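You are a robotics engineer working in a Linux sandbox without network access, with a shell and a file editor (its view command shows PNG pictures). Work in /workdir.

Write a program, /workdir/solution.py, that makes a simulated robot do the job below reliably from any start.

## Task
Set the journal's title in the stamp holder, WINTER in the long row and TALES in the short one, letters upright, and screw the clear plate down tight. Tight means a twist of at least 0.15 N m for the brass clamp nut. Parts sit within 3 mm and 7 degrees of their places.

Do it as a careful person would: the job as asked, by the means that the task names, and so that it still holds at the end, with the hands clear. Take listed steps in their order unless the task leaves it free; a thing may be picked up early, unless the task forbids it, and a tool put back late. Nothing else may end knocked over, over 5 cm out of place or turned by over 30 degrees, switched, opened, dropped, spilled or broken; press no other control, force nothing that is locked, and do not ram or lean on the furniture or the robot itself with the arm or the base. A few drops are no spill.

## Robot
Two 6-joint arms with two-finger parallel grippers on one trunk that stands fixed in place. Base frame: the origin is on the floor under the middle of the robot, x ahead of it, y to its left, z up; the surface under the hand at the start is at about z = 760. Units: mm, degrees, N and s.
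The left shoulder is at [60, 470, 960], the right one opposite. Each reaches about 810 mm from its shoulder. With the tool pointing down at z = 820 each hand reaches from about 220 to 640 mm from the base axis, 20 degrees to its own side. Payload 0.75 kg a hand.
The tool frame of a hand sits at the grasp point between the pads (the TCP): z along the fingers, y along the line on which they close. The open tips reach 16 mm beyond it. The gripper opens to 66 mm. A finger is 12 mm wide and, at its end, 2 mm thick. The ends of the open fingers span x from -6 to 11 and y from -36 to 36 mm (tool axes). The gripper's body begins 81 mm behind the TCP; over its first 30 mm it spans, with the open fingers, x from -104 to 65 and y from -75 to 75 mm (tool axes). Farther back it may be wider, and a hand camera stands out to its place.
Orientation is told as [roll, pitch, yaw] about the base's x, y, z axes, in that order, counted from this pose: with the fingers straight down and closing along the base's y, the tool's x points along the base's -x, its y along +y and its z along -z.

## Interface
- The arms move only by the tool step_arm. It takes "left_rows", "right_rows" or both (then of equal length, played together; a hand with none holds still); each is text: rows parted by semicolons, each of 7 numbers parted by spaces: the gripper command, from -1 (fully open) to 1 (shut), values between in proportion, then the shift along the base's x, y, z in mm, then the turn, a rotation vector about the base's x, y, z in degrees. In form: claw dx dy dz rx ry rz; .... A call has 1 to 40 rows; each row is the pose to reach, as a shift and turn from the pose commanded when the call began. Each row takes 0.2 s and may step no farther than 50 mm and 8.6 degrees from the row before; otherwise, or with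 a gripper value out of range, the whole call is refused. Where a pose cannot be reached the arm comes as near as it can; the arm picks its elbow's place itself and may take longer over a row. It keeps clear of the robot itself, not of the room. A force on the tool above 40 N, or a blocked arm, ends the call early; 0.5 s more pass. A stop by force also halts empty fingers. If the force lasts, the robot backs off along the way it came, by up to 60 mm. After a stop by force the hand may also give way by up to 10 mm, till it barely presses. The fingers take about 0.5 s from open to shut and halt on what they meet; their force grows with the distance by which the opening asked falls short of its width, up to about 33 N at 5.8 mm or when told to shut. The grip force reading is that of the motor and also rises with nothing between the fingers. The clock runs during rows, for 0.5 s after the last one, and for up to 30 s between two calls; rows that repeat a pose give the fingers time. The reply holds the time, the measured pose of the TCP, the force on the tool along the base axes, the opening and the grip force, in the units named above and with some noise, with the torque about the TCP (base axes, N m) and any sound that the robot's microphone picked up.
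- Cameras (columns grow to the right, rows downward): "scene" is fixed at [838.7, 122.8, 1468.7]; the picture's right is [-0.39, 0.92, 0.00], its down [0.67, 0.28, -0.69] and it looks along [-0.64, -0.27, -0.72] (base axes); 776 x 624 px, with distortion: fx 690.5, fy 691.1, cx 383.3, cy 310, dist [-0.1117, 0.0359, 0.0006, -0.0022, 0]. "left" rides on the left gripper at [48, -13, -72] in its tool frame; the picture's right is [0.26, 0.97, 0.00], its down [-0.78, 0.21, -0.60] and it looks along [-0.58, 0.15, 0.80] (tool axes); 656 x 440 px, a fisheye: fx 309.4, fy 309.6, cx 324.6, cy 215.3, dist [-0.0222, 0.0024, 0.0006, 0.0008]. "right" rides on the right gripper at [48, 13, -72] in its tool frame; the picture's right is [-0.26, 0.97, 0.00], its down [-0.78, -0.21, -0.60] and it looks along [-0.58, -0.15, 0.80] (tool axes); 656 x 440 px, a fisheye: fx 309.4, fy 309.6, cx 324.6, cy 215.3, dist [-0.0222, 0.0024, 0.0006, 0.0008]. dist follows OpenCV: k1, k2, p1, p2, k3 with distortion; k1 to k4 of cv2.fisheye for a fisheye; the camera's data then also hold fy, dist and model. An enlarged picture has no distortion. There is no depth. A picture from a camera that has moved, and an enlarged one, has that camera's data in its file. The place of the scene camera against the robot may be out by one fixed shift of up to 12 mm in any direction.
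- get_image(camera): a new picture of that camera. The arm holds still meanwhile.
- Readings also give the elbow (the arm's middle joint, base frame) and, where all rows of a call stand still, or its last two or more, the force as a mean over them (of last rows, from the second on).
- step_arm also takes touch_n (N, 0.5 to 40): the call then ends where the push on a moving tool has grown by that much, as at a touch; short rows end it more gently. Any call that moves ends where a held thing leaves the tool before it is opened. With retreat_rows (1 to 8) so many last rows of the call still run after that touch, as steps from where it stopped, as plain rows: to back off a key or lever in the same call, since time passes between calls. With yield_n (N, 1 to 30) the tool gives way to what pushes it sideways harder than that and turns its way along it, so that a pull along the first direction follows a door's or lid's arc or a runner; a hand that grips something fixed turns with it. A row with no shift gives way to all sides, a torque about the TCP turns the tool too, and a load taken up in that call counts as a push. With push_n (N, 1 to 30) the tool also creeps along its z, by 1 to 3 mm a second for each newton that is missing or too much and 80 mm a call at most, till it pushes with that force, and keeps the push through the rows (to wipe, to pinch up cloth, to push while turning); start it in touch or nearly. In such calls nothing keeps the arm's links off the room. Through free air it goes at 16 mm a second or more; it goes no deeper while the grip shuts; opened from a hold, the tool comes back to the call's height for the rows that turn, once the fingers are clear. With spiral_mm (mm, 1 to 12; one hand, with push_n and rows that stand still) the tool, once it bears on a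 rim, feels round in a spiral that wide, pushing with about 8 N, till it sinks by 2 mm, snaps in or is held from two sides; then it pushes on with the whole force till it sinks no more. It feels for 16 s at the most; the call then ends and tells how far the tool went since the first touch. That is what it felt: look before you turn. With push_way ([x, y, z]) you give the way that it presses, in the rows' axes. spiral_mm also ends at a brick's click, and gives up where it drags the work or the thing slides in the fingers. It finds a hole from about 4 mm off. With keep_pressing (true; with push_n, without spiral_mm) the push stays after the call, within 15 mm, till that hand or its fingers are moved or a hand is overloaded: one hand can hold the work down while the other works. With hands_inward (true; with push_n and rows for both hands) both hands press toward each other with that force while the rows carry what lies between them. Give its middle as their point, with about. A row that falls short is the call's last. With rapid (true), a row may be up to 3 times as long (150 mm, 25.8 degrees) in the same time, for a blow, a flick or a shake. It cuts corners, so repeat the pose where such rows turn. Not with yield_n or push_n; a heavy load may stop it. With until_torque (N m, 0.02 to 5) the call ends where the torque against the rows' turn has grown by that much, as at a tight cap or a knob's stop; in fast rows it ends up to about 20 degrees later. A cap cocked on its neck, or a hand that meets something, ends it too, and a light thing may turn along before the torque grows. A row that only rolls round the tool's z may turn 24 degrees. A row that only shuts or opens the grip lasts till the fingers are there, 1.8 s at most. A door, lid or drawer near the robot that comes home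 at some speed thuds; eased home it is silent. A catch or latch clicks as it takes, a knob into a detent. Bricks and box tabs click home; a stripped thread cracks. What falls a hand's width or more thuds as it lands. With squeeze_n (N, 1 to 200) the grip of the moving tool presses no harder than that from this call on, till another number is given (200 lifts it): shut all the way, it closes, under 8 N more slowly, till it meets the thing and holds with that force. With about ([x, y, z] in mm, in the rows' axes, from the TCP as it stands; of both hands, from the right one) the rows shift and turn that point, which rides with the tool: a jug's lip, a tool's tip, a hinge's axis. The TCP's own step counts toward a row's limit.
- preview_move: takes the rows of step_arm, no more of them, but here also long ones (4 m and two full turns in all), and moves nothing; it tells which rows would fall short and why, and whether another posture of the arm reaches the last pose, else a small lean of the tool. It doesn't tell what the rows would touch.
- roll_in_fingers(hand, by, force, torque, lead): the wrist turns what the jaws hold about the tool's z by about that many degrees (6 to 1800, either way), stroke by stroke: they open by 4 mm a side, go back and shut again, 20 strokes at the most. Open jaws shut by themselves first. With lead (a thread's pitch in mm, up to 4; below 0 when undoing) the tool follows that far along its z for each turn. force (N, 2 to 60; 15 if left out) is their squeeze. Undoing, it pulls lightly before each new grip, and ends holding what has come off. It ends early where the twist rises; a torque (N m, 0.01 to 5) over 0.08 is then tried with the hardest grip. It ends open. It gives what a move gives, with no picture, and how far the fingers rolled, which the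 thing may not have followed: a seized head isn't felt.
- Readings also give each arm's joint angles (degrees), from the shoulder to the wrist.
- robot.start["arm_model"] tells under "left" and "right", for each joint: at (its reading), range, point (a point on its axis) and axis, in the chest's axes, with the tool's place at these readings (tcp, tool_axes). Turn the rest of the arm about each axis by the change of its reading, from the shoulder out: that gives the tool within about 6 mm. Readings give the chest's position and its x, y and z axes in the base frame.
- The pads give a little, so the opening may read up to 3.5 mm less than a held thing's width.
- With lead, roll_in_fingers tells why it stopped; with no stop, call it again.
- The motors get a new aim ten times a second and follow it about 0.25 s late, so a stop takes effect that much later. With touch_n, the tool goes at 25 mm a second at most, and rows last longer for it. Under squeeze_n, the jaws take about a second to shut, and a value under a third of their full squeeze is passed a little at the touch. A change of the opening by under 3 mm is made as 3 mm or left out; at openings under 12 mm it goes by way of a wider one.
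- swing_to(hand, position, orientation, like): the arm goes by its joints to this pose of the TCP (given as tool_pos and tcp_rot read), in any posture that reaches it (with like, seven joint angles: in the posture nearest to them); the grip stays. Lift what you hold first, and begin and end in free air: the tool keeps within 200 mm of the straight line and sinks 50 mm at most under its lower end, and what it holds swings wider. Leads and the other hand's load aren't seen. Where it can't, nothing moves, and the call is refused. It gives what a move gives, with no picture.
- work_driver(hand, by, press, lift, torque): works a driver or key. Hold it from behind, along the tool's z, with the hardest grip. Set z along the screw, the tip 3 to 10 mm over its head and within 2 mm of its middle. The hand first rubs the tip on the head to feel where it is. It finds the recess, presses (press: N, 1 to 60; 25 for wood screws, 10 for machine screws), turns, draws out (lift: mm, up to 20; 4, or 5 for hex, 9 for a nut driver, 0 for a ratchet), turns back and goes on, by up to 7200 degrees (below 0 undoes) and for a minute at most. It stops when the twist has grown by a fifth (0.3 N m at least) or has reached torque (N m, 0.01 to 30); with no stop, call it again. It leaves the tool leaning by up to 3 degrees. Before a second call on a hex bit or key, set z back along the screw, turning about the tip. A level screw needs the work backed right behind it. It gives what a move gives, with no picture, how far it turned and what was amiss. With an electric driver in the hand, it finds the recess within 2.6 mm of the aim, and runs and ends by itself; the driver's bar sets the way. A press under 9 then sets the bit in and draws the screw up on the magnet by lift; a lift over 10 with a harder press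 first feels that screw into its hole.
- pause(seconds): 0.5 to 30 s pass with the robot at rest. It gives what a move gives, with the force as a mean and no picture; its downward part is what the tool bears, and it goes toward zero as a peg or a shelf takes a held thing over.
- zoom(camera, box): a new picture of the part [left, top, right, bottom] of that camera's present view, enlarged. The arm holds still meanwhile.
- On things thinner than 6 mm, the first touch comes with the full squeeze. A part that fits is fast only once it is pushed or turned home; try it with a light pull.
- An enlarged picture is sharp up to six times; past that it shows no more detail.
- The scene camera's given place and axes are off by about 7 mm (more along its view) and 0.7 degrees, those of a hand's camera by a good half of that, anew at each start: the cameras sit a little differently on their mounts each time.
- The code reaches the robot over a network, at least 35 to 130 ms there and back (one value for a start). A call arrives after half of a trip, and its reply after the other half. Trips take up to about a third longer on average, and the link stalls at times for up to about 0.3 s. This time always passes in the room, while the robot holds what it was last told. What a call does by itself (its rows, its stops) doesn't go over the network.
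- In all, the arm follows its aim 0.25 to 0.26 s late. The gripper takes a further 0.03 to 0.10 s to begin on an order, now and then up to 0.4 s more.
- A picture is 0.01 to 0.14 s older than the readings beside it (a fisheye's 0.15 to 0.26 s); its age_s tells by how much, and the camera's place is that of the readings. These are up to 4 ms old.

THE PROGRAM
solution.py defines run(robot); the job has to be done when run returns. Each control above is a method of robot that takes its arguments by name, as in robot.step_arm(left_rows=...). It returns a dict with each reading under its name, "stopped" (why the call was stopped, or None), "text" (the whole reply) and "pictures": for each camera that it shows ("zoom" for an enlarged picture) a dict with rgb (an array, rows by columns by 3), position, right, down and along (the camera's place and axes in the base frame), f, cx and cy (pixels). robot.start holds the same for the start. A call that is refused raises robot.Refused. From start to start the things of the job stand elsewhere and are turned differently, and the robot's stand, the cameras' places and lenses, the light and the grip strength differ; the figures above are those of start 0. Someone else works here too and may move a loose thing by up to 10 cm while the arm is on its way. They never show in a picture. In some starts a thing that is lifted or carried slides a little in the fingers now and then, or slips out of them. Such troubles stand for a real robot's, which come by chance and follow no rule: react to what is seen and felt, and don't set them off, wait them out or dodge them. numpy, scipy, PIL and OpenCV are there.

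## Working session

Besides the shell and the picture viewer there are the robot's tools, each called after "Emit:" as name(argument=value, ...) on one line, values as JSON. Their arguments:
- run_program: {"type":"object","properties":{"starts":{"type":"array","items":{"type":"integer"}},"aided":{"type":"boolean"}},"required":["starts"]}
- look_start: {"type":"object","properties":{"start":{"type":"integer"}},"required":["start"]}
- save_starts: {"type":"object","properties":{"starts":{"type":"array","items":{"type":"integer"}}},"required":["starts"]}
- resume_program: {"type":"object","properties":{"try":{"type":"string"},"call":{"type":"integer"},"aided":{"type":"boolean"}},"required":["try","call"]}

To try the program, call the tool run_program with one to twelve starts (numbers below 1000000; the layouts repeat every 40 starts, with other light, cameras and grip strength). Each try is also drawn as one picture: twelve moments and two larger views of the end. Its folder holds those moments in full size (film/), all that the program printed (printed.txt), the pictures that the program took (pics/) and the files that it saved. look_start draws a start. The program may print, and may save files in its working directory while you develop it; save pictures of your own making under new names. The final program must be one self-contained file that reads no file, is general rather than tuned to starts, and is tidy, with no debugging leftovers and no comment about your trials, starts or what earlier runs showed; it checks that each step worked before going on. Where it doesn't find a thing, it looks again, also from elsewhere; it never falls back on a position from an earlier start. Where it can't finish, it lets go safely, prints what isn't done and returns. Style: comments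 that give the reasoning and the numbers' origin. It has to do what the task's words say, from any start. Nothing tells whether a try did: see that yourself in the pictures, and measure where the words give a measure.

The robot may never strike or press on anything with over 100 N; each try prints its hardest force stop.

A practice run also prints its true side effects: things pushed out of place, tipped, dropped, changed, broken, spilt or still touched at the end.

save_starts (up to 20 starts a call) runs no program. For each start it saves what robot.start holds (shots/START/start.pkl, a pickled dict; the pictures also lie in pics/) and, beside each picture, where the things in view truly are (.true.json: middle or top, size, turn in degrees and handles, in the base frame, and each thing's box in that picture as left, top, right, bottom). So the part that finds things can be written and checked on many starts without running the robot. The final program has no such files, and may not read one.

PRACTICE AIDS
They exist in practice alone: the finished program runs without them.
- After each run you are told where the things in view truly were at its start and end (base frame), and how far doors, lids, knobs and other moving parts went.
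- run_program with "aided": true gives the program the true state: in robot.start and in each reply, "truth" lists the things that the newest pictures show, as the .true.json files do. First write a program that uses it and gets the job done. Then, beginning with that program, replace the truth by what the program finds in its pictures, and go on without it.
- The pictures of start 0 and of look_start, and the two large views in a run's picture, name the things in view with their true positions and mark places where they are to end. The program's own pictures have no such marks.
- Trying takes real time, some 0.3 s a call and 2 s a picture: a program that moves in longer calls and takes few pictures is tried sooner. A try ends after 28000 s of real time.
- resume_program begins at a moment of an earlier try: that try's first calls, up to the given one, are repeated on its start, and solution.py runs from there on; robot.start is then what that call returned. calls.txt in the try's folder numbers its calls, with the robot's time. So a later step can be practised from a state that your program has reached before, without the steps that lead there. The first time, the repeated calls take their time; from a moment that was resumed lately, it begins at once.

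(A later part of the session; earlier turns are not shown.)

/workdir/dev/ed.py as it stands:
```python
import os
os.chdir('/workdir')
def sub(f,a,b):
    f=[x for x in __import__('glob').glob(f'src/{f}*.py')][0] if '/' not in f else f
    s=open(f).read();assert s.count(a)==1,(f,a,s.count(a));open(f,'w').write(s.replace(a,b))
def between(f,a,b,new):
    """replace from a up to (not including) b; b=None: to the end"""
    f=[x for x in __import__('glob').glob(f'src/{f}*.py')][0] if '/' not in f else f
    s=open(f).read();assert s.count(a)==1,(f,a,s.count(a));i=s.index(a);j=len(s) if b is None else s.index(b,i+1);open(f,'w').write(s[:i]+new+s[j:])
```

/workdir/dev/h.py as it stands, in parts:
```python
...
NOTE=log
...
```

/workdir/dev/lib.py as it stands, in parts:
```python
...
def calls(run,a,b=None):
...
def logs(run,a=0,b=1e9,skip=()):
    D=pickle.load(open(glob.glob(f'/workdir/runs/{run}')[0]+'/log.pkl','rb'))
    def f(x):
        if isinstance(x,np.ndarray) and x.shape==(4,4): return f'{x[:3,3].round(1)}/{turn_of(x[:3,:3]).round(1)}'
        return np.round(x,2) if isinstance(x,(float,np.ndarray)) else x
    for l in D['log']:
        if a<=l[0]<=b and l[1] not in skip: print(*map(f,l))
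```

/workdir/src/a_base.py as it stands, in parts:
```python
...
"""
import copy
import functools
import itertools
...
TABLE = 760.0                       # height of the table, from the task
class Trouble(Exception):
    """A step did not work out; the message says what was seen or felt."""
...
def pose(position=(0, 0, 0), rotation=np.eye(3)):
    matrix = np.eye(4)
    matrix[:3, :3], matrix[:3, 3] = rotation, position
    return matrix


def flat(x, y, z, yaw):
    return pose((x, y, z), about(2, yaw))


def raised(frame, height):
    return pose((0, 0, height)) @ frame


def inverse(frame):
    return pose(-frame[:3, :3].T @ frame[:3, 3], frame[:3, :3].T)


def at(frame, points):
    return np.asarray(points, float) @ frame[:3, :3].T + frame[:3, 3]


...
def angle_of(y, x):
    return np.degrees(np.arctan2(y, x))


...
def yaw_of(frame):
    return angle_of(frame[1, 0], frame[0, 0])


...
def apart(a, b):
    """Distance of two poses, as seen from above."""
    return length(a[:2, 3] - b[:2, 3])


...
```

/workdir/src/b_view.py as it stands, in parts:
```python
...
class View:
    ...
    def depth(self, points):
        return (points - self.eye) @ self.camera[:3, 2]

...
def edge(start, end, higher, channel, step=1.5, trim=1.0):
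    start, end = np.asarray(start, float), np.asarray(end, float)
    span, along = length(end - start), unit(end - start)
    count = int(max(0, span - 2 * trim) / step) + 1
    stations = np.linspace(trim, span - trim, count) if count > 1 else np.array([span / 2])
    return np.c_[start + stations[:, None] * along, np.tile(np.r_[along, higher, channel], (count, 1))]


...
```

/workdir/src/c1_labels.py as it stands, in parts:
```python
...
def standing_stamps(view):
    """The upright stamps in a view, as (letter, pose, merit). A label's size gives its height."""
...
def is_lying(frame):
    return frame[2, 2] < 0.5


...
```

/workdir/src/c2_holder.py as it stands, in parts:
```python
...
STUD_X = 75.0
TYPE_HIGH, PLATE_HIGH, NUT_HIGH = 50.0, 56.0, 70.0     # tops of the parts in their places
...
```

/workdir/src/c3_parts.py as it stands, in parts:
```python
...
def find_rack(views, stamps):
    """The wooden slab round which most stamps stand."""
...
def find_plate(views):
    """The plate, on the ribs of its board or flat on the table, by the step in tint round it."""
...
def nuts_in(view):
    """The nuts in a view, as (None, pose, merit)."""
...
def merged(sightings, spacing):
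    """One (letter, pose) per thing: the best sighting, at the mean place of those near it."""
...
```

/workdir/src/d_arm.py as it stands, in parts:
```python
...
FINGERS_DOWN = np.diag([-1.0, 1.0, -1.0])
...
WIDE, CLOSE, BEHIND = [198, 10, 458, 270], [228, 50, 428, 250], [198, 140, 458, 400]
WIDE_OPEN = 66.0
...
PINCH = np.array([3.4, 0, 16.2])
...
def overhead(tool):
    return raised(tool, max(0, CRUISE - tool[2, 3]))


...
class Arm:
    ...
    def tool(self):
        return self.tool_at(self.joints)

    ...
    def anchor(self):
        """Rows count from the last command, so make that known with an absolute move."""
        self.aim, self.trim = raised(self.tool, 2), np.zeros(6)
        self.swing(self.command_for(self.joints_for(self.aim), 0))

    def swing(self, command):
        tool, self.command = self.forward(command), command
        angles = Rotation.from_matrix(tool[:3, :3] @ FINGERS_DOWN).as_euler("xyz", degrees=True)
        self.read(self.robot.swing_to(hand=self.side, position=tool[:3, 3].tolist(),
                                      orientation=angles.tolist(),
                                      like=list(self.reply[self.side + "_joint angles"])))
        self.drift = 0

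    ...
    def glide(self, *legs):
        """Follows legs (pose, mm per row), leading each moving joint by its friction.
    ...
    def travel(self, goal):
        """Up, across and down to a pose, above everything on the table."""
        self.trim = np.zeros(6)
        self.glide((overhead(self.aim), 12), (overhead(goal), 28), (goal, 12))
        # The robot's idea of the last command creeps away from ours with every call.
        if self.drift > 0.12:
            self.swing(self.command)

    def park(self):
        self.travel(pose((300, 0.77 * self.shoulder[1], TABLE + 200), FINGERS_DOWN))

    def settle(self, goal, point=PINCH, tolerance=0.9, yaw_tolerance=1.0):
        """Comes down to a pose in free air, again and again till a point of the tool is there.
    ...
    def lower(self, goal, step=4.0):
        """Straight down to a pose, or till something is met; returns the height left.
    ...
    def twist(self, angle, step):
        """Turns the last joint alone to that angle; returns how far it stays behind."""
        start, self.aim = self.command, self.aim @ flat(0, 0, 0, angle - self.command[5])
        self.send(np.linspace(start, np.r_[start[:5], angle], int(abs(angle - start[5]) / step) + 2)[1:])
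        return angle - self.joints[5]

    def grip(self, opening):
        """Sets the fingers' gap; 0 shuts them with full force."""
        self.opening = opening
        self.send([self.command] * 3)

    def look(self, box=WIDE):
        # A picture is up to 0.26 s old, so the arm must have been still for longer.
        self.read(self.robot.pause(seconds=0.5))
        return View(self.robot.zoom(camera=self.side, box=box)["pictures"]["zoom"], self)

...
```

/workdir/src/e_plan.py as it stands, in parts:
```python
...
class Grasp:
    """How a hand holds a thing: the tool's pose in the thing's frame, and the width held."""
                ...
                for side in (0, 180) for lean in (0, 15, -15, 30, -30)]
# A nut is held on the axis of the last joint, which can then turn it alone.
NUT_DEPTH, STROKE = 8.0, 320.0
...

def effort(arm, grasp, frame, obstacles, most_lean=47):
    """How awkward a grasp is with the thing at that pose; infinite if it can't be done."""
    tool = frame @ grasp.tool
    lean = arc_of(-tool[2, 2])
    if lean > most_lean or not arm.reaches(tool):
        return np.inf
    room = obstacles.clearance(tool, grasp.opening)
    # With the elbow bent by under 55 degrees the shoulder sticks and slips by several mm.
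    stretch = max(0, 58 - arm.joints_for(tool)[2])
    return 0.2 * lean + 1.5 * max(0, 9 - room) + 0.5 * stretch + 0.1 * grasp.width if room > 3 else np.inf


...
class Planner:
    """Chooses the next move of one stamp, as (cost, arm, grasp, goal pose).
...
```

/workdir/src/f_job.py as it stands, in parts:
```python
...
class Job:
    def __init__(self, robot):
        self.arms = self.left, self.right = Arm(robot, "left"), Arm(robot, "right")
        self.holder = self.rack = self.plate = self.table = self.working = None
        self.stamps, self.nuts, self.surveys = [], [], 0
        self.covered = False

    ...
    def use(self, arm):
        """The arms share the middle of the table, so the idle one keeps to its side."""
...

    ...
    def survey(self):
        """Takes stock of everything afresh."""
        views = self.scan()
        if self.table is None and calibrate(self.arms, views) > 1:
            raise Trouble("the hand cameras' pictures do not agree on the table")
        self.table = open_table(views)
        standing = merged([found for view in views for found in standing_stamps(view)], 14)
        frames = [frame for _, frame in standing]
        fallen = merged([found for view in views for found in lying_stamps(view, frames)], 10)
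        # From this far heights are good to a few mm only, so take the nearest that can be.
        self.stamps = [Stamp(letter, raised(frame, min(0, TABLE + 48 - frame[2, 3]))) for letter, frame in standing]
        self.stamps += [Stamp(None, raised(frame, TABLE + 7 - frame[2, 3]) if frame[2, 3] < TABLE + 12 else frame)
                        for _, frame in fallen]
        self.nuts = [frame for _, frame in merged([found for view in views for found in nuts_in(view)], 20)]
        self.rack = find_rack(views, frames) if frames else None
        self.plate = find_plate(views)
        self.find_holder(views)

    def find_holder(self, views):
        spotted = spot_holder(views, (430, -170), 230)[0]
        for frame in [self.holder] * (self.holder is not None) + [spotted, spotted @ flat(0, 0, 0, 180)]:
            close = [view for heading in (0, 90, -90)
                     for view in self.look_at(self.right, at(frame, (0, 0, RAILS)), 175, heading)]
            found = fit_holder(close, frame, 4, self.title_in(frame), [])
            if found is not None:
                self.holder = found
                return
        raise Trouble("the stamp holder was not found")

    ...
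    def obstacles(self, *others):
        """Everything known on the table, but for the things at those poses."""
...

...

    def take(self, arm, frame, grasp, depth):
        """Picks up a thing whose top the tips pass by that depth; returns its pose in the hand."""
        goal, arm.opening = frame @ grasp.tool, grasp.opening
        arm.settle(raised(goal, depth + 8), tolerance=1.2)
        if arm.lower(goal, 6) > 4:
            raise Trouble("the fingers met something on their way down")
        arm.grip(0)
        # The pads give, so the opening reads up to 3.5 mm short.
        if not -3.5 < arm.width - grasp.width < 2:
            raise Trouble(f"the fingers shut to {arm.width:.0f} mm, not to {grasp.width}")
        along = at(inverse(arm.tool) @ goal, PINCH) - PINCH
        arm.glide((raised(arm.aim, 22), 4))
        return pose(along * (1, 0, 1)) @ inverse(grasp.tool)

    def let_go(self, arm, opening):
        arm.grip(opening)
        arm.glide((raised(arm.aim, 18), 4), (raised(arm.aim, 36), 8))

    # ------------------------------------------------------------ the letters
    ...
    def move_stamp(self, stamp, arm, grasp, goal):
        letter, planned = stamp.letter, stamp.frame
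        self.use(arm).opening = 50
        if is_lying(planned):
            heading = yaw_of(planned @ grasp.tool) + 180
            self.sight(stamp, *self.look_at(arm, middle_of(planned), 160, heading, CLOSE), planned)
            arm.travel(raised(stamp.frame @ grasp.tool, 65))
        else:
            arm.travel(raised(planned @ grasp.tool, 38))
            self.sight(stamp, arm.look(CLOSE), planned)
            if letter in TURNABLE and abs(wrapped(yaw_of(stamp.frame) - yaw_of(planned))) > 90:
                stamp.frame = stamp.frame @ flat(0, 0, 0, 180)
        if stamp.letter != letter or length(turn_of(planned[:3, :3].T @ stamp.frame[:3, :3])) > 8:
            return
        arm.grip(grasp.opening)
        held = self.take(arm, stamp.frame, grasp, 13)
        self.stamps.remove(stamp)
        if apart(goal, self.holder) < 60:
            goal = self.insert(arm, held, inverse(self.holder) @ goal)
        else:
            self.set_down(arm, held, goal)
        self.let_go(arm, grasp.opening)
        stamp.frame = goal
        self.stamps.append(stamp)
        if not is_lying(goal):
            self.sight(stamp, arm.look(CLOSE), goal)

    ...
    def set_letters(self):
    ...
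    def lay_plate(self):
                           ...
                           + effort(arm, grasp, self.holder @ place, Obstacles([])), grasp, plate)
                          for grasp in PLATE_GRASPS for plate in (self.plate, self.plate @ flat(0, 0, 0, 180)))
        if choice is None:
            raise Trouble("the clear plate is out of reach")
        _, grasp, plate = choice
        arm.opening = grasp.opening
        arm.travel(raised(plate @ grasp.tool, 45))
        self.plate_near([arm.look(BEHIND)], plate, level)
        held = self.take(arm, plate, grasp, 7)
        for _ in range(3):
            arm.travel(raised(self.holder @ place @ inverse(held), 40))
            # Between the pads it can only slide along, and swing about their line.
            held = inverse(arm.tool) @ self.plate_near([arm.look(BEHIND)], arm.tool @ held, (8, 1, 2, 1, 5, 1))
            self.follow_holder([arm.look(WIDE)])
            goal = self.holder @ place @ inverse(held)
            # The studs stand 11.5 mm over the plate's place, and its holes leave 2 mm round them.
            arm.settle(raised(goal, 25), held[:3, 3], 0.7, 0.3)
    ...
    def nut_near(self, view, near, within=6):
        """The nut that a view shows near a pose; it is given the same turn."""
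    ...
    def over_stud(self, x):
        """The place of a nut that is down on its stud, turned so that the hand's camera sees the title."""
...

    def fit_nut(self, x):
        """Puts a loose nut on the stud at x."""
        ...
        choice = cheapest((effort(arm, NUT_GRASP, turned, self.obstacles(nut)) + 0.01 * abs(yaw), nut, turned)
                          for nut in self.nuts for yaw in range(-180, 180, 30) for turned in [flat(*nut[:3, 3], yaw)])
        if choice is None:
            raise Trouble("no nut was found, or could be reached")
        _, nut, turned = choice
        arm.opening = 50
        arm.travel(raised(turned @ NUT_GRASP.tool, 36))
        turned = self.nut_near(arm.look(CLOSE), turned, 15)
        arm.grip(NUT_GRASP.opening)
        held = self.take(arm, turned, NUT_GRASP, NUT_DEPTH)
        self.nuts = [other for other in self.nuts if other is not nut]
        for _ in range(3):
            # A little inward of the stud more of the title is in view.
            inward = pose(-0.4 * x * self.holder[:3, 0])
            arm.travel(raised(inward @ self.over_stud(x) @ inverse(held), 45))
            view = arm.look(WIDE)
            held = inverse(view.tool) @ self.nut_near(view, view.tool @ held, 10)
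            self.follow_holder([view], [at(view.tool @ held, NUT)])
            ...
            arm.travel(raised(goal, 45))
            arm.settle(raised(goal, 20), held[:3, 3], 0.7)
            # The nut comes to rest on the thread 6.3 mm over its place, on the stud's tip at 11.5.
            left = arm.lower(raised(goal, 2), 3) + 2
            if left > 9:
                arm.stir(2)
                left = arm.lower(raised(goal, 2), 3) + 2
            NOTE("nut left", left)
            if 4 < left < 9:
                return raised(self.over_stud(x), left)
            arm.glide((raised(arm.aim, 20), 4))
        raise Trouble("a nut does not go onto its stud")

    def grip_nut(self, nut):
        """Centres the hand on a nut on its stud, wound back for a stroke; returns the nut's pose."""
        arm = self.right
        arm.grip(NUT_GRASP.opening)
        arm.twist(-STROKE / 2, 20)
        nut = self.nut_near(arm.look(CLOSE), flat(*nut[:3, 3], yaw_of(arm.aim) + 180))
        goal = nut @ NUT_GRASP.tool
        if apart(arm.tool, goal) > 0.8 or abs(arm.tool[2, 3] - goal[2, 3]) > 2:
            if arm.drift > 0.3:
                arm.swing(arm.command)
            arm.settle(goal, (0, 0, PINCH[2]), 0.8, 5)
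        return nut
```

```bash
cd /workdir/dev
python3 - <<'E'
from ed import *
between('f_','    def grip_nut(self, nut):',None,'''    def centre_on(self, nut, x):
        """Winds the hand back for a stroke and centres it on the nut at stud x; returns the nut's pose."""
        arm = self.right
        arm.grip(NUT_GRASP.opening)
        arm.twist(-STROKE / 2, 20)
        nut = self.nut_near(arm.look(CLOSE), flat(*nut[:3, 3], yaw_of(arm.aim) + 180))
        # Each stroke drags this end of the holder by a millimetre, round a point near the other.
        dx, dy, _ = (nut[:3, 3] - at(self.holder, (-0.65 * x, 0, 0))) * np.sign(x)
        self.holder = flat(*nut[:2, 3], self.holder[2, 3], angle_of(dy, dx)) @ pose((-x, 0, 0))
        goal = nut @ NUT_GRASP.tool
        if apart(arm.tool, goal) > 0.8 or abs(arm.tool[2, 3] - goal[2, 3]) > 2:
            arm.renew_command()
            arm.settle(goal, (0, 0, PINCH[2]), 0.8, 5)
        return nut

    def stroke(self, angle, gap):
        """Turns the nut on by up to that angle; returns the angle at which it was tight, or None."""
        arm, start = self.right, self.right.command[5]
        arm.grip(0)
        if not -3.5 < arm.width - NUT_GRASP.width < 2:
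            raise Trouble(f"the fingers shut to {arm.width:.0f} mm on a nut")
        if gap > 5.5:
            # A light push, so that the thread takes.
            arm.glide((raised(arm.aim, -2), 4))
        turned, step, twists = 0, 3, [0, 0]
        while turned < angle:
            turned = min(angle, turned + step)
            arm.twist(start + turned, 8)
            reading = arm.reply["right_torque"][2]
            twists.append(reading - np.median(self.idle_twists))
            # Single readings scatter by 0.04 N m.
            if np.mean(twists[-3:]) > TIGHT or twists[-1] > TIGHT + 0.12:
                NOTE("tight", turned, gap, np.array(twists[-6:]), np.median(self.idle_twists))
                arm.twist(arm.joints[5], 8)
                return turned
            if gap > 3:
                self.idle_twists.append(reading)
            # On the plate the twist grows by 0.004 N m a degree.
            step = 80 if gap > 3 else np.clip(100 * (TIGHT + 0.06 - twists[-1]), 3, 25)
        return None

    def screw(self, x, spare=None):
        """Screws the nut at x down tight, or till a spare gap is left; returns how far it turned."""
        arm, total = self.use(self.right), 0
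        arm.opening = 50
        arm.travel(raised(self.over_stud(x) @ NUT_GRASP.tool, 40))
        nut = self.nut_near(arm.look(CLOSE), raised(self.over_stud(x), 3), 8)
        arm.grip(NUT_GRASP.opening)
        self.reach_down(arm, nut @ NUT_GRASP.tool, NUT_DEPTH)
        for _ in range(14):
            nut = self.centre_on(nut, x)
            gap = nut[2, 3] - self.holder[2, 3] - NUT_HIGH
            NOTE("gap", gap)
            if spare is not None and gap < spare + 0.25:
                break
            angle = STROKE if spare is None else min(STROKE, 360 * (gap - spare) / LEAD)
            tight_at = self.stroke(angle, gap)
            total += tight_at or angle
            if tight_at and gap - LEAD * tight_at / 360 > 3:
                raise Trouble("a nut is stiff before it is down on the plate")
            if tight_at:
                break
            nut = raised(nut, -LEAD * angle / 360)
        else:
            raise Trouble("a nut does not get tight")
        self.let_go(arm, NUT_GRASP.opening + 8)
        return total

    def clamp(self):
        """The studs stand beyond the stamps, so one nut alone would tip the plate: both
        go on first, and then they are tightened by turns till one no longer gives."""
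        first, second = STUD_X, -STUD_X
        for x in (first, second):
            if x not in self.nutted:
                self.fit_nut(x)
            if second not in self.nutted:
                self.screw(x, spare=1.0)
        self.screw(second)
        for x in (first, second, first):
            if self.screw(x) < 25:
                break

    # ------------------------------------------------------------ the whole

    def withdraw(self):
        """Puts down what is in the hand, and takes the hand up out of the way."""
        arm = self.working
        if self.load is not None and arm.width > 8:
            grasp, rests = self.load
            goal = min(rests, key=lambda rest: effort(arm, grasp, rest, self.obstacles())) @ grasp.tool
            arm.travel(raised(goal, 30))
            arm.lower(raised(goal, -10), 3)
        self.let_go(arm, min(arm.width + 9, WIDE_OPEN))
        arm.travel(overhead(arm.aim))

    def attempt(self):
        """Takes stock and does what is left to do."""
        self.survey()
        if not self.covered:
            self.set_letters()
            self.lay_plate()
        self.clamp()

    def left_to_do(self):
        if self.covered:
            return "screwing the plate down"
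        return "setting the title, and screwing the plate down"


def run(robot):
    job, done = Job(robot), False
    steps = [job.start] + [job.attempt] * 10
    for step in steps:
        try:
            step()
            done = step == job.attempt
        except (Trouble, robot.Refused) as trouble:
            print(f"Trouble: {trouble}.")
            NOTE("trouble", str(trouble))
            with contextlib.suppress(Trouble, robot.Refused):
                job.withdraw()
        if done:
            break
    with contextlib.suppress(Trouble, robot.Refused):
        job.working.park()
    print("The title is set and clamped." if done else f"Not done: {job.left_to_do()}.")
''')
sub('a_','import copy\n','import contextlib\nimport copy\n')
sub('f_','''            if 4 < left < 9:
                return raised(self.over_stud(x), left)
''','''            if 4 < left < 9:
                self.nutted.append(x)
                self.let_go(arm, NUT_GRASP.opening + 8)
                return
''')
sub('f_','self.covered = False','''self.covered, self.nutted = False, []           # is the plate on; the studs that have a nut
        self.load = None                                # the grasp on what is held, and places for it
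        self.idle_twists = [0.06]                       # the wrist's torque on a nut that runs free

    def start(self):
        for arm in self.arms:
            self.use(arm).anchor()
        self.use(self.left)''')
between('f_','    def take(self','    def let_go','''    def reach_down(self, arm, goal, depth):
        """Brings the open fingers down round a thing, whose top the tips pass by that depth."""
        arm.settle(raised(goal, depth + 8), tolerance=1.2)
        if arm.lower(goal, 6) > 4:
            raise Trouble("the fingers met something on their way down")

    def take(self, arm, frame, grasp, depth, rests):
        """Picks up a thing and returns its pose in the hand; rests are places for it in need."""
        goal = frame @ grasp.tool
        arm.grip(grasp.opening)
        self.reach_down(arm, goal, depth)
        arm.grip(0)
        # The pads give, so the opening reads up to 3.5 mm short.
        if not -3.5 < arm.width - grasp.width < 2:
            raise Trouble(f"the fingers shut to {arm.width:.0f} mm, not to {grasp.width}")
        along = at(inverse(arm.tool) @ goal, PINCH) - PINCH
        self.load = grasp, rests
        arm.glide((raised(arm.aim, 22), 4))
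        return pose(along * (1, 0, 1)) @ inverse(grasp.tool)

''')
sub('f_','''        arm.grip(opening)
        arm.glide''','''        arm.grip(opening)
        self.load = None
        arm.glide''')
sub('f_','''        arm.grip(grasp.opening)
        held = self.take(arm, stamp.frame, grasp, 13)
        self.stamps.remove(stamp)
''','''        self.stamps.remove(stamp)
        planner = Planner(self.arms, self.obstacles(), self.table)
        held = self.take(arm, stamp.frame, grasp, 13, planner.rests(not is_lying(planned)))
''')
sub('f_','held = self.take(arm, plate, grasp, 7)','held = self.take(arm, plate, grasp, 7, [plate])')
sub('f_','''        arm.grip(NUT_GRASP.opening)
        held = self.take(arm, turned, NUT_GRASP, NUT_DEPTH)''','''        held = self.take(arm, turned, NUT_GRASP, NUT_DEPTH, [turned])''')
sub('d_','''        # The robot's idea of the last command creeps away from ours with every call.
        if self.drift > 0.12:
            self.swing(self.command)
''','''        self.renew_command()

    def renew_command(self):
        """The robot's idea of the last command creeps away from ours with every call."""
        if self.drift > 0.12:
            self.swing(self.command)
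''')
sub('d_','''"""Turns the last joint alone to that angle; returns how far it stays behind."""''','''"""Turns the last joint alone to that angle, by so many degrees a row."""''')
sub('d_','''        return angle - self.joints[5]
''','')
between('e_','# A nut is held on the axis','\n\ndef effort','''# A nut is held so near the axis of the last joint that this can turn it alone, but
# a little toward the middle of the fingertips, or it might roll off their edge.
NUT_DEPTH = 8.0
NUT_GRASP = Grasp(pose((1.2, 0, PINCH[2] - NUT_DEPTH), FINGERS_DOWN), 23.5)
LEAD, STROKE = 1.0, 320.0           # the thread's pitch, as measured; the last joint's sweep
# N m over the twist of a free nut: the task asks for 0.15, and the fingers slip at 0.3.
TIGHT = 0.2
''')
sub('f_','''        standing = merged([found for view in views for found in standing_stamps(view)], 14)
''','''        self.nuts = [frame for _, frame in merged([found for view in views for found in nuts_in(view)], 20)
                     if frame[2, 3] < TABLE + 45]
        if not self.covered:
            self.find_stamps(views)
            self.plate = find_plate(views)
        self.find_holder(views)

    def find_stamps(self, views):
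        standing = merged([found for view in views for found in standing_stamps(view)], 14)
''')
between('f_','        self.nuts = [frame for _, frame in merged([found for view in views for found in nuts_in(view)], 20)]\n        self.rack','    def find_holder','''        self.rack = find_rack(views, frames) if frames else None

''')
E
python3 - <<'E'
from lib import *
calls('017_start0',545,581)
logs('017_start0',535)
logs('017_start3',398)
calls('017_start3',398,450)
E
```

```text
545 step 1048.6 glide/let_go/move_stamp l [300.  362.  961.2] d[-0.   0.1  1.2] rot0.1 w22.7 F[0.9, -0.7, 0.0] r [ 421.9 -166.1  849.9] d[ 0.2  0.6 -0.6] rot0.4 w22.7 F[1.2, 1.6, -0.1] 
547 zoom  move_stamp/move_stamp/set_letters 
548 step 1055.5 glide/travel/park r [ 299.7 -362.7  960.4] d[-0.3 -0.8  0.4] rot0.2 w22.7 F[3.2, 1.2, 0.9] 
549 swin 1056.3 swing/travel/park 
550 step 1061.3 glide/travel/move_stamp l [450.3  93.6 845.7] d[-0.3  0.4  3.7] rot0.2 w49.9 F[-7.4, 6.5, -1.9] 
552 zoom  move_stamp/move_stamp/set_letters 
553 step 1065.9 glide/travel/move_stamp l [449.6  95.2 849.5] d[1.1 0.4 2. ] rot0.1 w49.9 F[1.8, -1.6, -0.7] 
554 step 1067.1 grip/move_stamp/move_stamp 
555 step 1069.9 glide/settle/take l [448.4  96.  802.4] d[-0.1  1.2 -1.1] rot0.4 w49.9 F[3.5, -4.2, -1.6] 
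556 step 1071.9 glide/settle/take l [448.3  94.7 803.7] d[-0.2 -0.1  0.2] rot0.1 w49.9 F[-2.4, 2.2, -1.9] 
557 step 1073.4 glide/lower/take l [448.2  94.9 798.6] d[-0.3  0.1  1. ] rot0.2 w49.9 F[-3.9, 4.9, -1.5] 
558 step 1074.8 glide/lower/take l [448.4  94.9 791.8] d[-0.1  0.1  0.3] rot0.2 w49.9 F[2.6, -3.4, -0.9] 
559 step 1076.2 glide/lower/take l [447.8  95.4 783.6] d[-0.7  0.6 -1.9] rot0.1 w49.9 F[5.0, -5.9, -2.3] 
560 step 1077.7 grip/take/move_stamp l [447.9  94.9 783.8] d[-0.6  0.1 -1.7] rot0.1 w40.6 F[1.8, -2.1, -0.2] 
561 step 1079.9 glide/take/move_stamp l [449.1  94.2 809.2] d[ 0.6 -0.6  1.7] rot0.5 w40.6 F[1.4, -1.7, -1.5] 
562 step 1088.6 glide/travel/set_down l [309.7 -44.  886. ] d[ 4.5  4.  71.6] rot5.5 w40.6 F[-6.8, 14.6, -1.8] 
563 step 1091.0 glide/travel/set_down l [305.8 -46.6 816.3] d[0.6 1.4 1.8] rot0.1 w40.6 F[0.8, -2.1, -0.8] 
564 swin 1091.9 swing/travel/set_down l [305.9 -46.9 815.9] d[0.7 1.1 1.4] rot0.2 w40.6 F[0.2, 1.0, -1.1] 
565 step 1094.3 glide/set_down/move_stamp l [305.4 -46.4 793.9] d[ 0.2  1.6 -0.5] rot0.3 w40.6 F[-2.7, 6.6, -1.7] 
566 step 1095.6 glide/lower/set_down l [306.6 -48.6 795.8] d[ 1.4 -0.6  4.3] rot0.3 w40.6 F[-0.8, 1.9, 0.7] 
567 step 1097.0 glide/lower/set_down l [305.7 -47.1 789.5] d[0.5 0.9 1. ] rot0.3 w40.6 F[0.6, 1.3, -1.0] 
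568 step 1098.3 glide/lower/set_down l [305.9 -47.3 784.7] d[ 0.7  0.7 -0.8] rot0.2 w40.6 F[2.5, -5.7, -1.4] 
569 step 1099.5 glide/lower/set_down l [305.5 -46.4 781.5] d[ 0.3  1.6 -1. ] rot0.2 w40.6 F[-2.2, 4.3, -1.9] 
570 step 1100.8 glide/lower/set_down l [305.7 -46.8 781.2] d[0.5 1.2 1.7] rot0.2 w40.6 F[2.7, -5.0, 1.3] 
571 step 1102.0 glide/lower/set_down l [306.1 -48.2 780.9] d[ 0.9 -0.2  4.5] rot0.5 w40.6 F[4.9, -10.6, 5.0] 
572 step 1103.2 glide/lower/set_down l [306.2 -48.4 780.8] d[ 1.  -0.4  7.4] rot0.5 w40.6 F[-6.1, 12.3, 0.3] 
573 step 1104.1 lower/set_down/move_stamp l [306.8 -48.8 780.8] d[ 1.6 -0.8  0.5] rot0.6 w40.6 F[5.1, -11.1, 0.4] 
574 step 1106.6 grip/let_go/move_stamp l [306.6 -48.3 780.9] d[ 1.4 -0.3  0.6] rot0.5 w50.9 F[-2.1, 3.2, 0.9] 
575 step 1109.2 glide/let_go/move_stamp l [306.2 -48.3 817. ] d[ 1.  -0.3  0.7] rot0.3 w50.9 F[5.2, -9.0, -0.4] 
576 step 1117.9 glide/travel/park l [300.4 362.3 960.7] d[0.4 0.4 0.7] rot0.4 w50.9 F[5.7, -2.6, 0.0] 
577 step 1119.0 glide/travel/park 
578 swin 1119.8 swing/travel/park 
579 step 1125.5 glide/travel/move_stamp r [305.6 -41.1 839.4] d[-1.  -0.3  0.6] rot0.1 w49.9 F[-3.1, -6.4, -1.5] 
581 zoom  move_stamp/move_stamp/set_letters 
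547 moved S [ 421.6 -170.7  811. ]/[  0.    0.  -89.5] [ 421.5 -170.7  810.4]/[  0.   -0.  -89.7]
547 move None left [444.7 115.2 767. ]/[-71.1  68.1  71.1] [-16.2  -3.4 -21. ]/[69.3 69.3 69.3] [308. -69. 767.]/[ 69.3  69.3 -69.3]
575 moved None [308. -69. 767.]/[ 69.3  69.3 -69.3] [308. -69. 767.]/[ 69.3  69.3 -69.3]
575 move None right [308. -69. 767.]/[ 69.3  69.3 -69.3] [-13.9   0.   -3.9]/[166.3  -0.   68.9] [228. -32. 802.]/[  0.   0. 150.]
413 moved S [ 420.9 -278.2  810.8]/[ -0.   -0.  -90.2] [ 420.5 -278.   811. ]/[ -0.    0.  -90.5]
413 move None left [245.7 -49.1 767. ]/[ 112.7   26.3 -112.7] [-14.8   0.  -20.5]/[109.6  -0.  142.8] [308. 133. 767.]/[-69.3  69.3  69.3]
439 moved None [308. 133. 767.]/[-69.3  69.3  69.3] [308. 133. 767.]/[-69.3  69.3  69.3]
439 move None left [491.1  58.5 767. ]/[-13.6  89.2  13.6] [-16.2   0.  -16.4]/[127.3  -0.  127.3] [337.8 101.5 767. ]/[ 110.4   29.6 -110.4]
398 step 731.1 glide/settle/insert l [304.4 359.6 962.3] d[ 4.4 -2.3  2.3] rot3.0 w66.0 F[0.4, 0.1, 0.3] r [ 419.5 -283.1  861.6] d[-1.  -2.   1.1] rot0.3 w12.9 F[-3.6, -3.1, -0.7] 
399 step 733.1 glide/settle/insert r [ 419.5 -282.   860. ] d[-1.1 -0.9 -0.5] rot0.3 w12.9 F[-1.1, -0.5, -0.7] 
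400 step 734.7 glide/lower/insert r [ 420.1 -281.5  852.1] d[-0.4 -0.4 -1.4] rot0.3 w12.9 F[-3.4, -2.4, -1.7] 
401 step 736.1 glide/lower/insert r [ 420.8 -281.1  845. ] d[ 0.3 -0.  -1.5] rot0.4 w12.9 F[0.5, 0.6, -2.1] 
402 step 737.4 glide/lower/insert r [ 420.5 -281.2  842.8] d[ 0.  -0.2 -0.1] rot0.3 w12.9 F[-1.8, -1.6, -2.4] 
403 step 739.2 glide/settle/insert r [ 421.  -281.2  834.9] d[ 0.5 -0.1 -0.6] rot0.4 w12.9 F[2.0, 0.3, -1.6] 
404 step 740.4 glide/lower/insert r [ 421.1 -280.8  833.5] d[0.6 0.2 2. ] rot0.4 w12.9 F[-2.1, -2.0, -1.0] 
405 step 741.7 glide/lower/insert r [ 421.1 -280.5  828.9] d[0.6 0.5 1.4] rot0.6 w12.9 F[-1.1, -0.4, -0.5] 
406 step 742.9 glide/lower/insert r [ 420.2 -281.3  824.1] d[-0.3 -0.3  0.6] rot0.5 w12.9 F[-3.7, -1.8, -2.1] 
407 step 744.1 glide/lower/insert r [ 420.9 -281.1  820.8] d[ 0.4 -0.1  1.3] rot0.2 w12.9 F[-6.1, -3.5, -1.4] 
408 step 745.4 glide/lower/insert r [ 421.1 -281.3  815.1] d[ 0.6 -0.2 -0.4] rot0.3 w12.9 F[-1.7, -1.3, -0.7] 
409 step 746.6 glide/lower/insert r [ 421.2 -281.1  812.1] d[ 0.7 -0.   0.2] rot0.4 w12.9 F[0.5, -1.2, -0.1] 
410 step 748.0 grip/let_go/move_stamp r [ 420.8 -280.8  812.2] d[0.3 0.3 0.3] rot0.4 w22.8 F[-0.1, -0.9, 0.2] 
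411 step 750.7 glide/let_go/move_stamp r [ 421.  -279.6  847.3] d[ 0.5  1.4 -0.5] rot0.3 w22.8 F[-0.6, -0.2, -1.2] 
413 zoom  move_stamp/move_stamp/set_letters 
414 step 757.6 glide/travel/park r [ 300.1 -361.5  961.9] d[0.1 0.4 1.9] rot0.3 w22.8 F[4.2, 2.3, 1.5] 
415 swin 758.5 swing/travel/park r [ 300.7 -361.1  961.6] d[0.7 0.8 1.6] rot0.3 w22.8 F[1.8, 1.6, 1.8] 
416 step 763.5 glide/travel/move_stamp l [273.7 -35.3 842.3] d[ 1.2 -0.2  0.6] rot0.2 w50.2 F[0.4, -0.3, -1.2] r [ 300.5 -361.3  961.2] d[0.5 0.6 1.2] rot0.3 w22.8 F[2.9, 1.2, 1.1] 
418 zoom  move_stamp/move_stamp/set_letters 
419 step 767.6 glide/travel/move_stamp l [265.1 -39.9 846.4] d[0.7 0.3 0.6] rot0.1 w50.2 F[-3.5, 6.3, -1.2] r [ 300.1 -361.6  961.2] d[0.1 0.3 1.2] rot0.3 w22.8 F[1.8, 1.7, 0.9] 
420 step 769.1 grip/move_stamp/move_stamp l [265.2 -40.4 847. ] d[ 0.8 -0.2  1.2] rot0.1 w23.1 F[-4.0, 6.5, -1.7] 
421 step 771.7 glide/settle/take l [265.1 -39.3 802.9] d[0.7 0.9 1.1] rot0.2 w23.1 F[-4.1, 6.3, -1.9] 
422 step 773.1 glide/lower/take l [264.3 -40.5 795.2] d[-0.1 -0.3 -0.6] rot0.2 w23.1 F[-2.6, 5.4, -1.1] 
423 step 774.6 glide/lower/take l [264.9 -41.3 792.1] d[ 0.5 -1.1  2.3] rot0.4 w23.1 F[-4.4, 7.4, -0.7] 
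424 step 776.0 glide/lower/take l [264.4 -40.7 783.8] d[ 0.1 -0.4 -0.3] rot0.2 w23.1 F[-3.0, 5.6, -0.6] 
425 step 777.4 glide/lower/take l [264.8 -40.7 782.2] d[ 0.4 -0.4  1.1] rot0.2 w23.1 F[4.6, -8.4, -1.5] 
426 step 778.9 grip/take/move_stamp l [263.7 -40.2 780.9] d[-0.7  0.  -0.2] rot0.3 w12.9 F[3.2, -5.6, 0.0] 
427 step 781.1 glide/take/move_stamp l [264.3 -40.7 804.1] d[-0.1 -0.5  1. ] rot0.2 w12.9 F[3.4, -6.2, -0.3] 
428 step 789.4 glide/travel/set_down l [306.2 115.5 813. ] d[-1.8  2.4  1.1] rot0.3 w12.9 F[-1.3, 1.6, -0.8] 
429 swin 790.3 swing/travel/set_down l [306.6 114.5 813.9] d[-1.4  1.4  2. ] rot0.1 w12.9 F[-3.1, 4.3, -0.4] 
430 step 792.7 glide/set_down/move_stamp l [307.9 113.7 791.9] d[-0.1  0.5  0.1] rot0.2 w12.9 F[-3.0, 3.7, -0.2] 
431 step 793.9 glide/lower/set_down l [307.4 111.8 789.3] d[-0.6 -1.4  0.4] rot0.4 w12.9 F[-0.5, 1.1, -1.5] 
432 step 795.2 glide/lower/set_down l [307.1 113.1 784.8] d[-0.9 -0.1 -1.1] rot0.1 w12.9 F[1.7, -2.5, -1.7] 
433 step 796.4 glide/lower/set_down l [307.9 112.2 783.4] d[-0.1 -1.   0.5] rot0.2 w12.9 F[-1.7, 1.4, -0.8] 
434 step 797.6 glide/lower/set_down l [307.9 112.2 781.9] d[-0.1 -1.   2. ] rot0.4 w12.9 F[-2.5, 3.9, 0.3] 
435 step 799.0 glide/lower/set_down l [308.  111.3 781.3] d[ 0.  -1.9  4.4] rot0.5 w12.9 F[0.7, -1.3, 3.8] 
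436 step 800.2 glide/lower/set_down l [308.2 111.1 781.2] d[ 0.2 -2.   7.3] rot0.5 w12.9 F[0.4, -0.2, 8.4] 
437 step 801.1 lower/set_down/move_stamp 
438 step 802.3 grip/let_go/move_stamp l [307.6 111.  781.3] d[-0.4 -2.1  0.6] rot0.5 w22.8 F[3.4, -4.5, -2.4] 
439 step 805.0 glide/let_go/move_stamp l [308.1 111.  816.9] d[ 0.1 -2.1  0.2] rot0.3 w22.8 F[4.3, -7.5, -1.6] 
440 step 811.0 glide/travel/move_stamp l [463.2  48.4 843.6] d[ 0.8 -0.5  2. ] rot0.2 w49.8 F[0.9, -0.8, -0.3] 
441 swin 811.8 swing/travel/move_stamp l [462.8  48.9 841.7] d[0.4 0.  0. ] rot0.3 w49.8 F[7.5, -8.6, 0.2] 
443 zoom  move_stamp/move_stamp/set_letters 
444 step 816.5 glide/travel/move_stamp l [474.7  54.6 848.6] d[1.1 1.1 0.8] rot0.0 w49.8 F[1.1, 0.4, -0.3] 
445 step 817.9 grip/move_stamp/move_stamp 
446 step 820.5 glide/settle/take l [473.9  54.1 803.2] d[ 0.3  0.6 -0.6] rot0.3 w22.8 F[11.3, -9.9, -0.7] 
447 step 822.0 glide/lower/take l [474.3  54.2 797.6] d[ 0.7  0.7 -0.1] rot0.2 w22.8 F[5.8, -5.4, -1.1] 
448 step 823.4 glide/lower/take l [473.1  55.2 792.7] d[-0.4  1.7  0.9] rot0.3 w22.8 F[1.8, -1.2, -0.8] 
449 step 824.9 glide/lower/take l [474.8  52.4 792.3] d[ 1.2 -1.1  6.5] rot0.5 w22.8 F[-9.7, 9.2, 0.2] 
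450 step 825.7 lower/take/move_stamp l [473.8  53.3 794.4] d[ 0.2 -0.2  2.6] rot0.3 w22.8 F[-7.4, 6.2, -1.1] 
```

```bash
cd /workdir; ls; ls runs; wc -l src/*
```

```text
dev
pics
runs
shots
solution.py
src
start0
002_start1
004_start0
005_start0
006_start0
006_start1
006_start2
007_start0
008_start0
008_start1
008_start10
008_start21
008_start3
008_start7
009_start0
009_start1
009_start10
009_start21
009_start3
009_start7
010_start0
010_start10
010_start11
010_start28
010_start3
010_start30
011_start3
011_start4
012_start3
012_start4
013_start0
013_start28
013_start4
014_start0
015_start0
015_start28
015_start3
015_start4
016_start28
016_start3
017_start0
017_start1
017_start3
017_start4
018_start4
019_start4
020_start4
021_start4
022_start4
023_start4
024_start4
   97 src/a_base.py
  231 src/b_view.py
  190 src/c1_labels.py
  100 src/c2_holder.py
   80 src/c3_parts.py
  365 src/d_arm.py
  136 src/e_plan.py
  492 src/f_job.py
 1691 total
```

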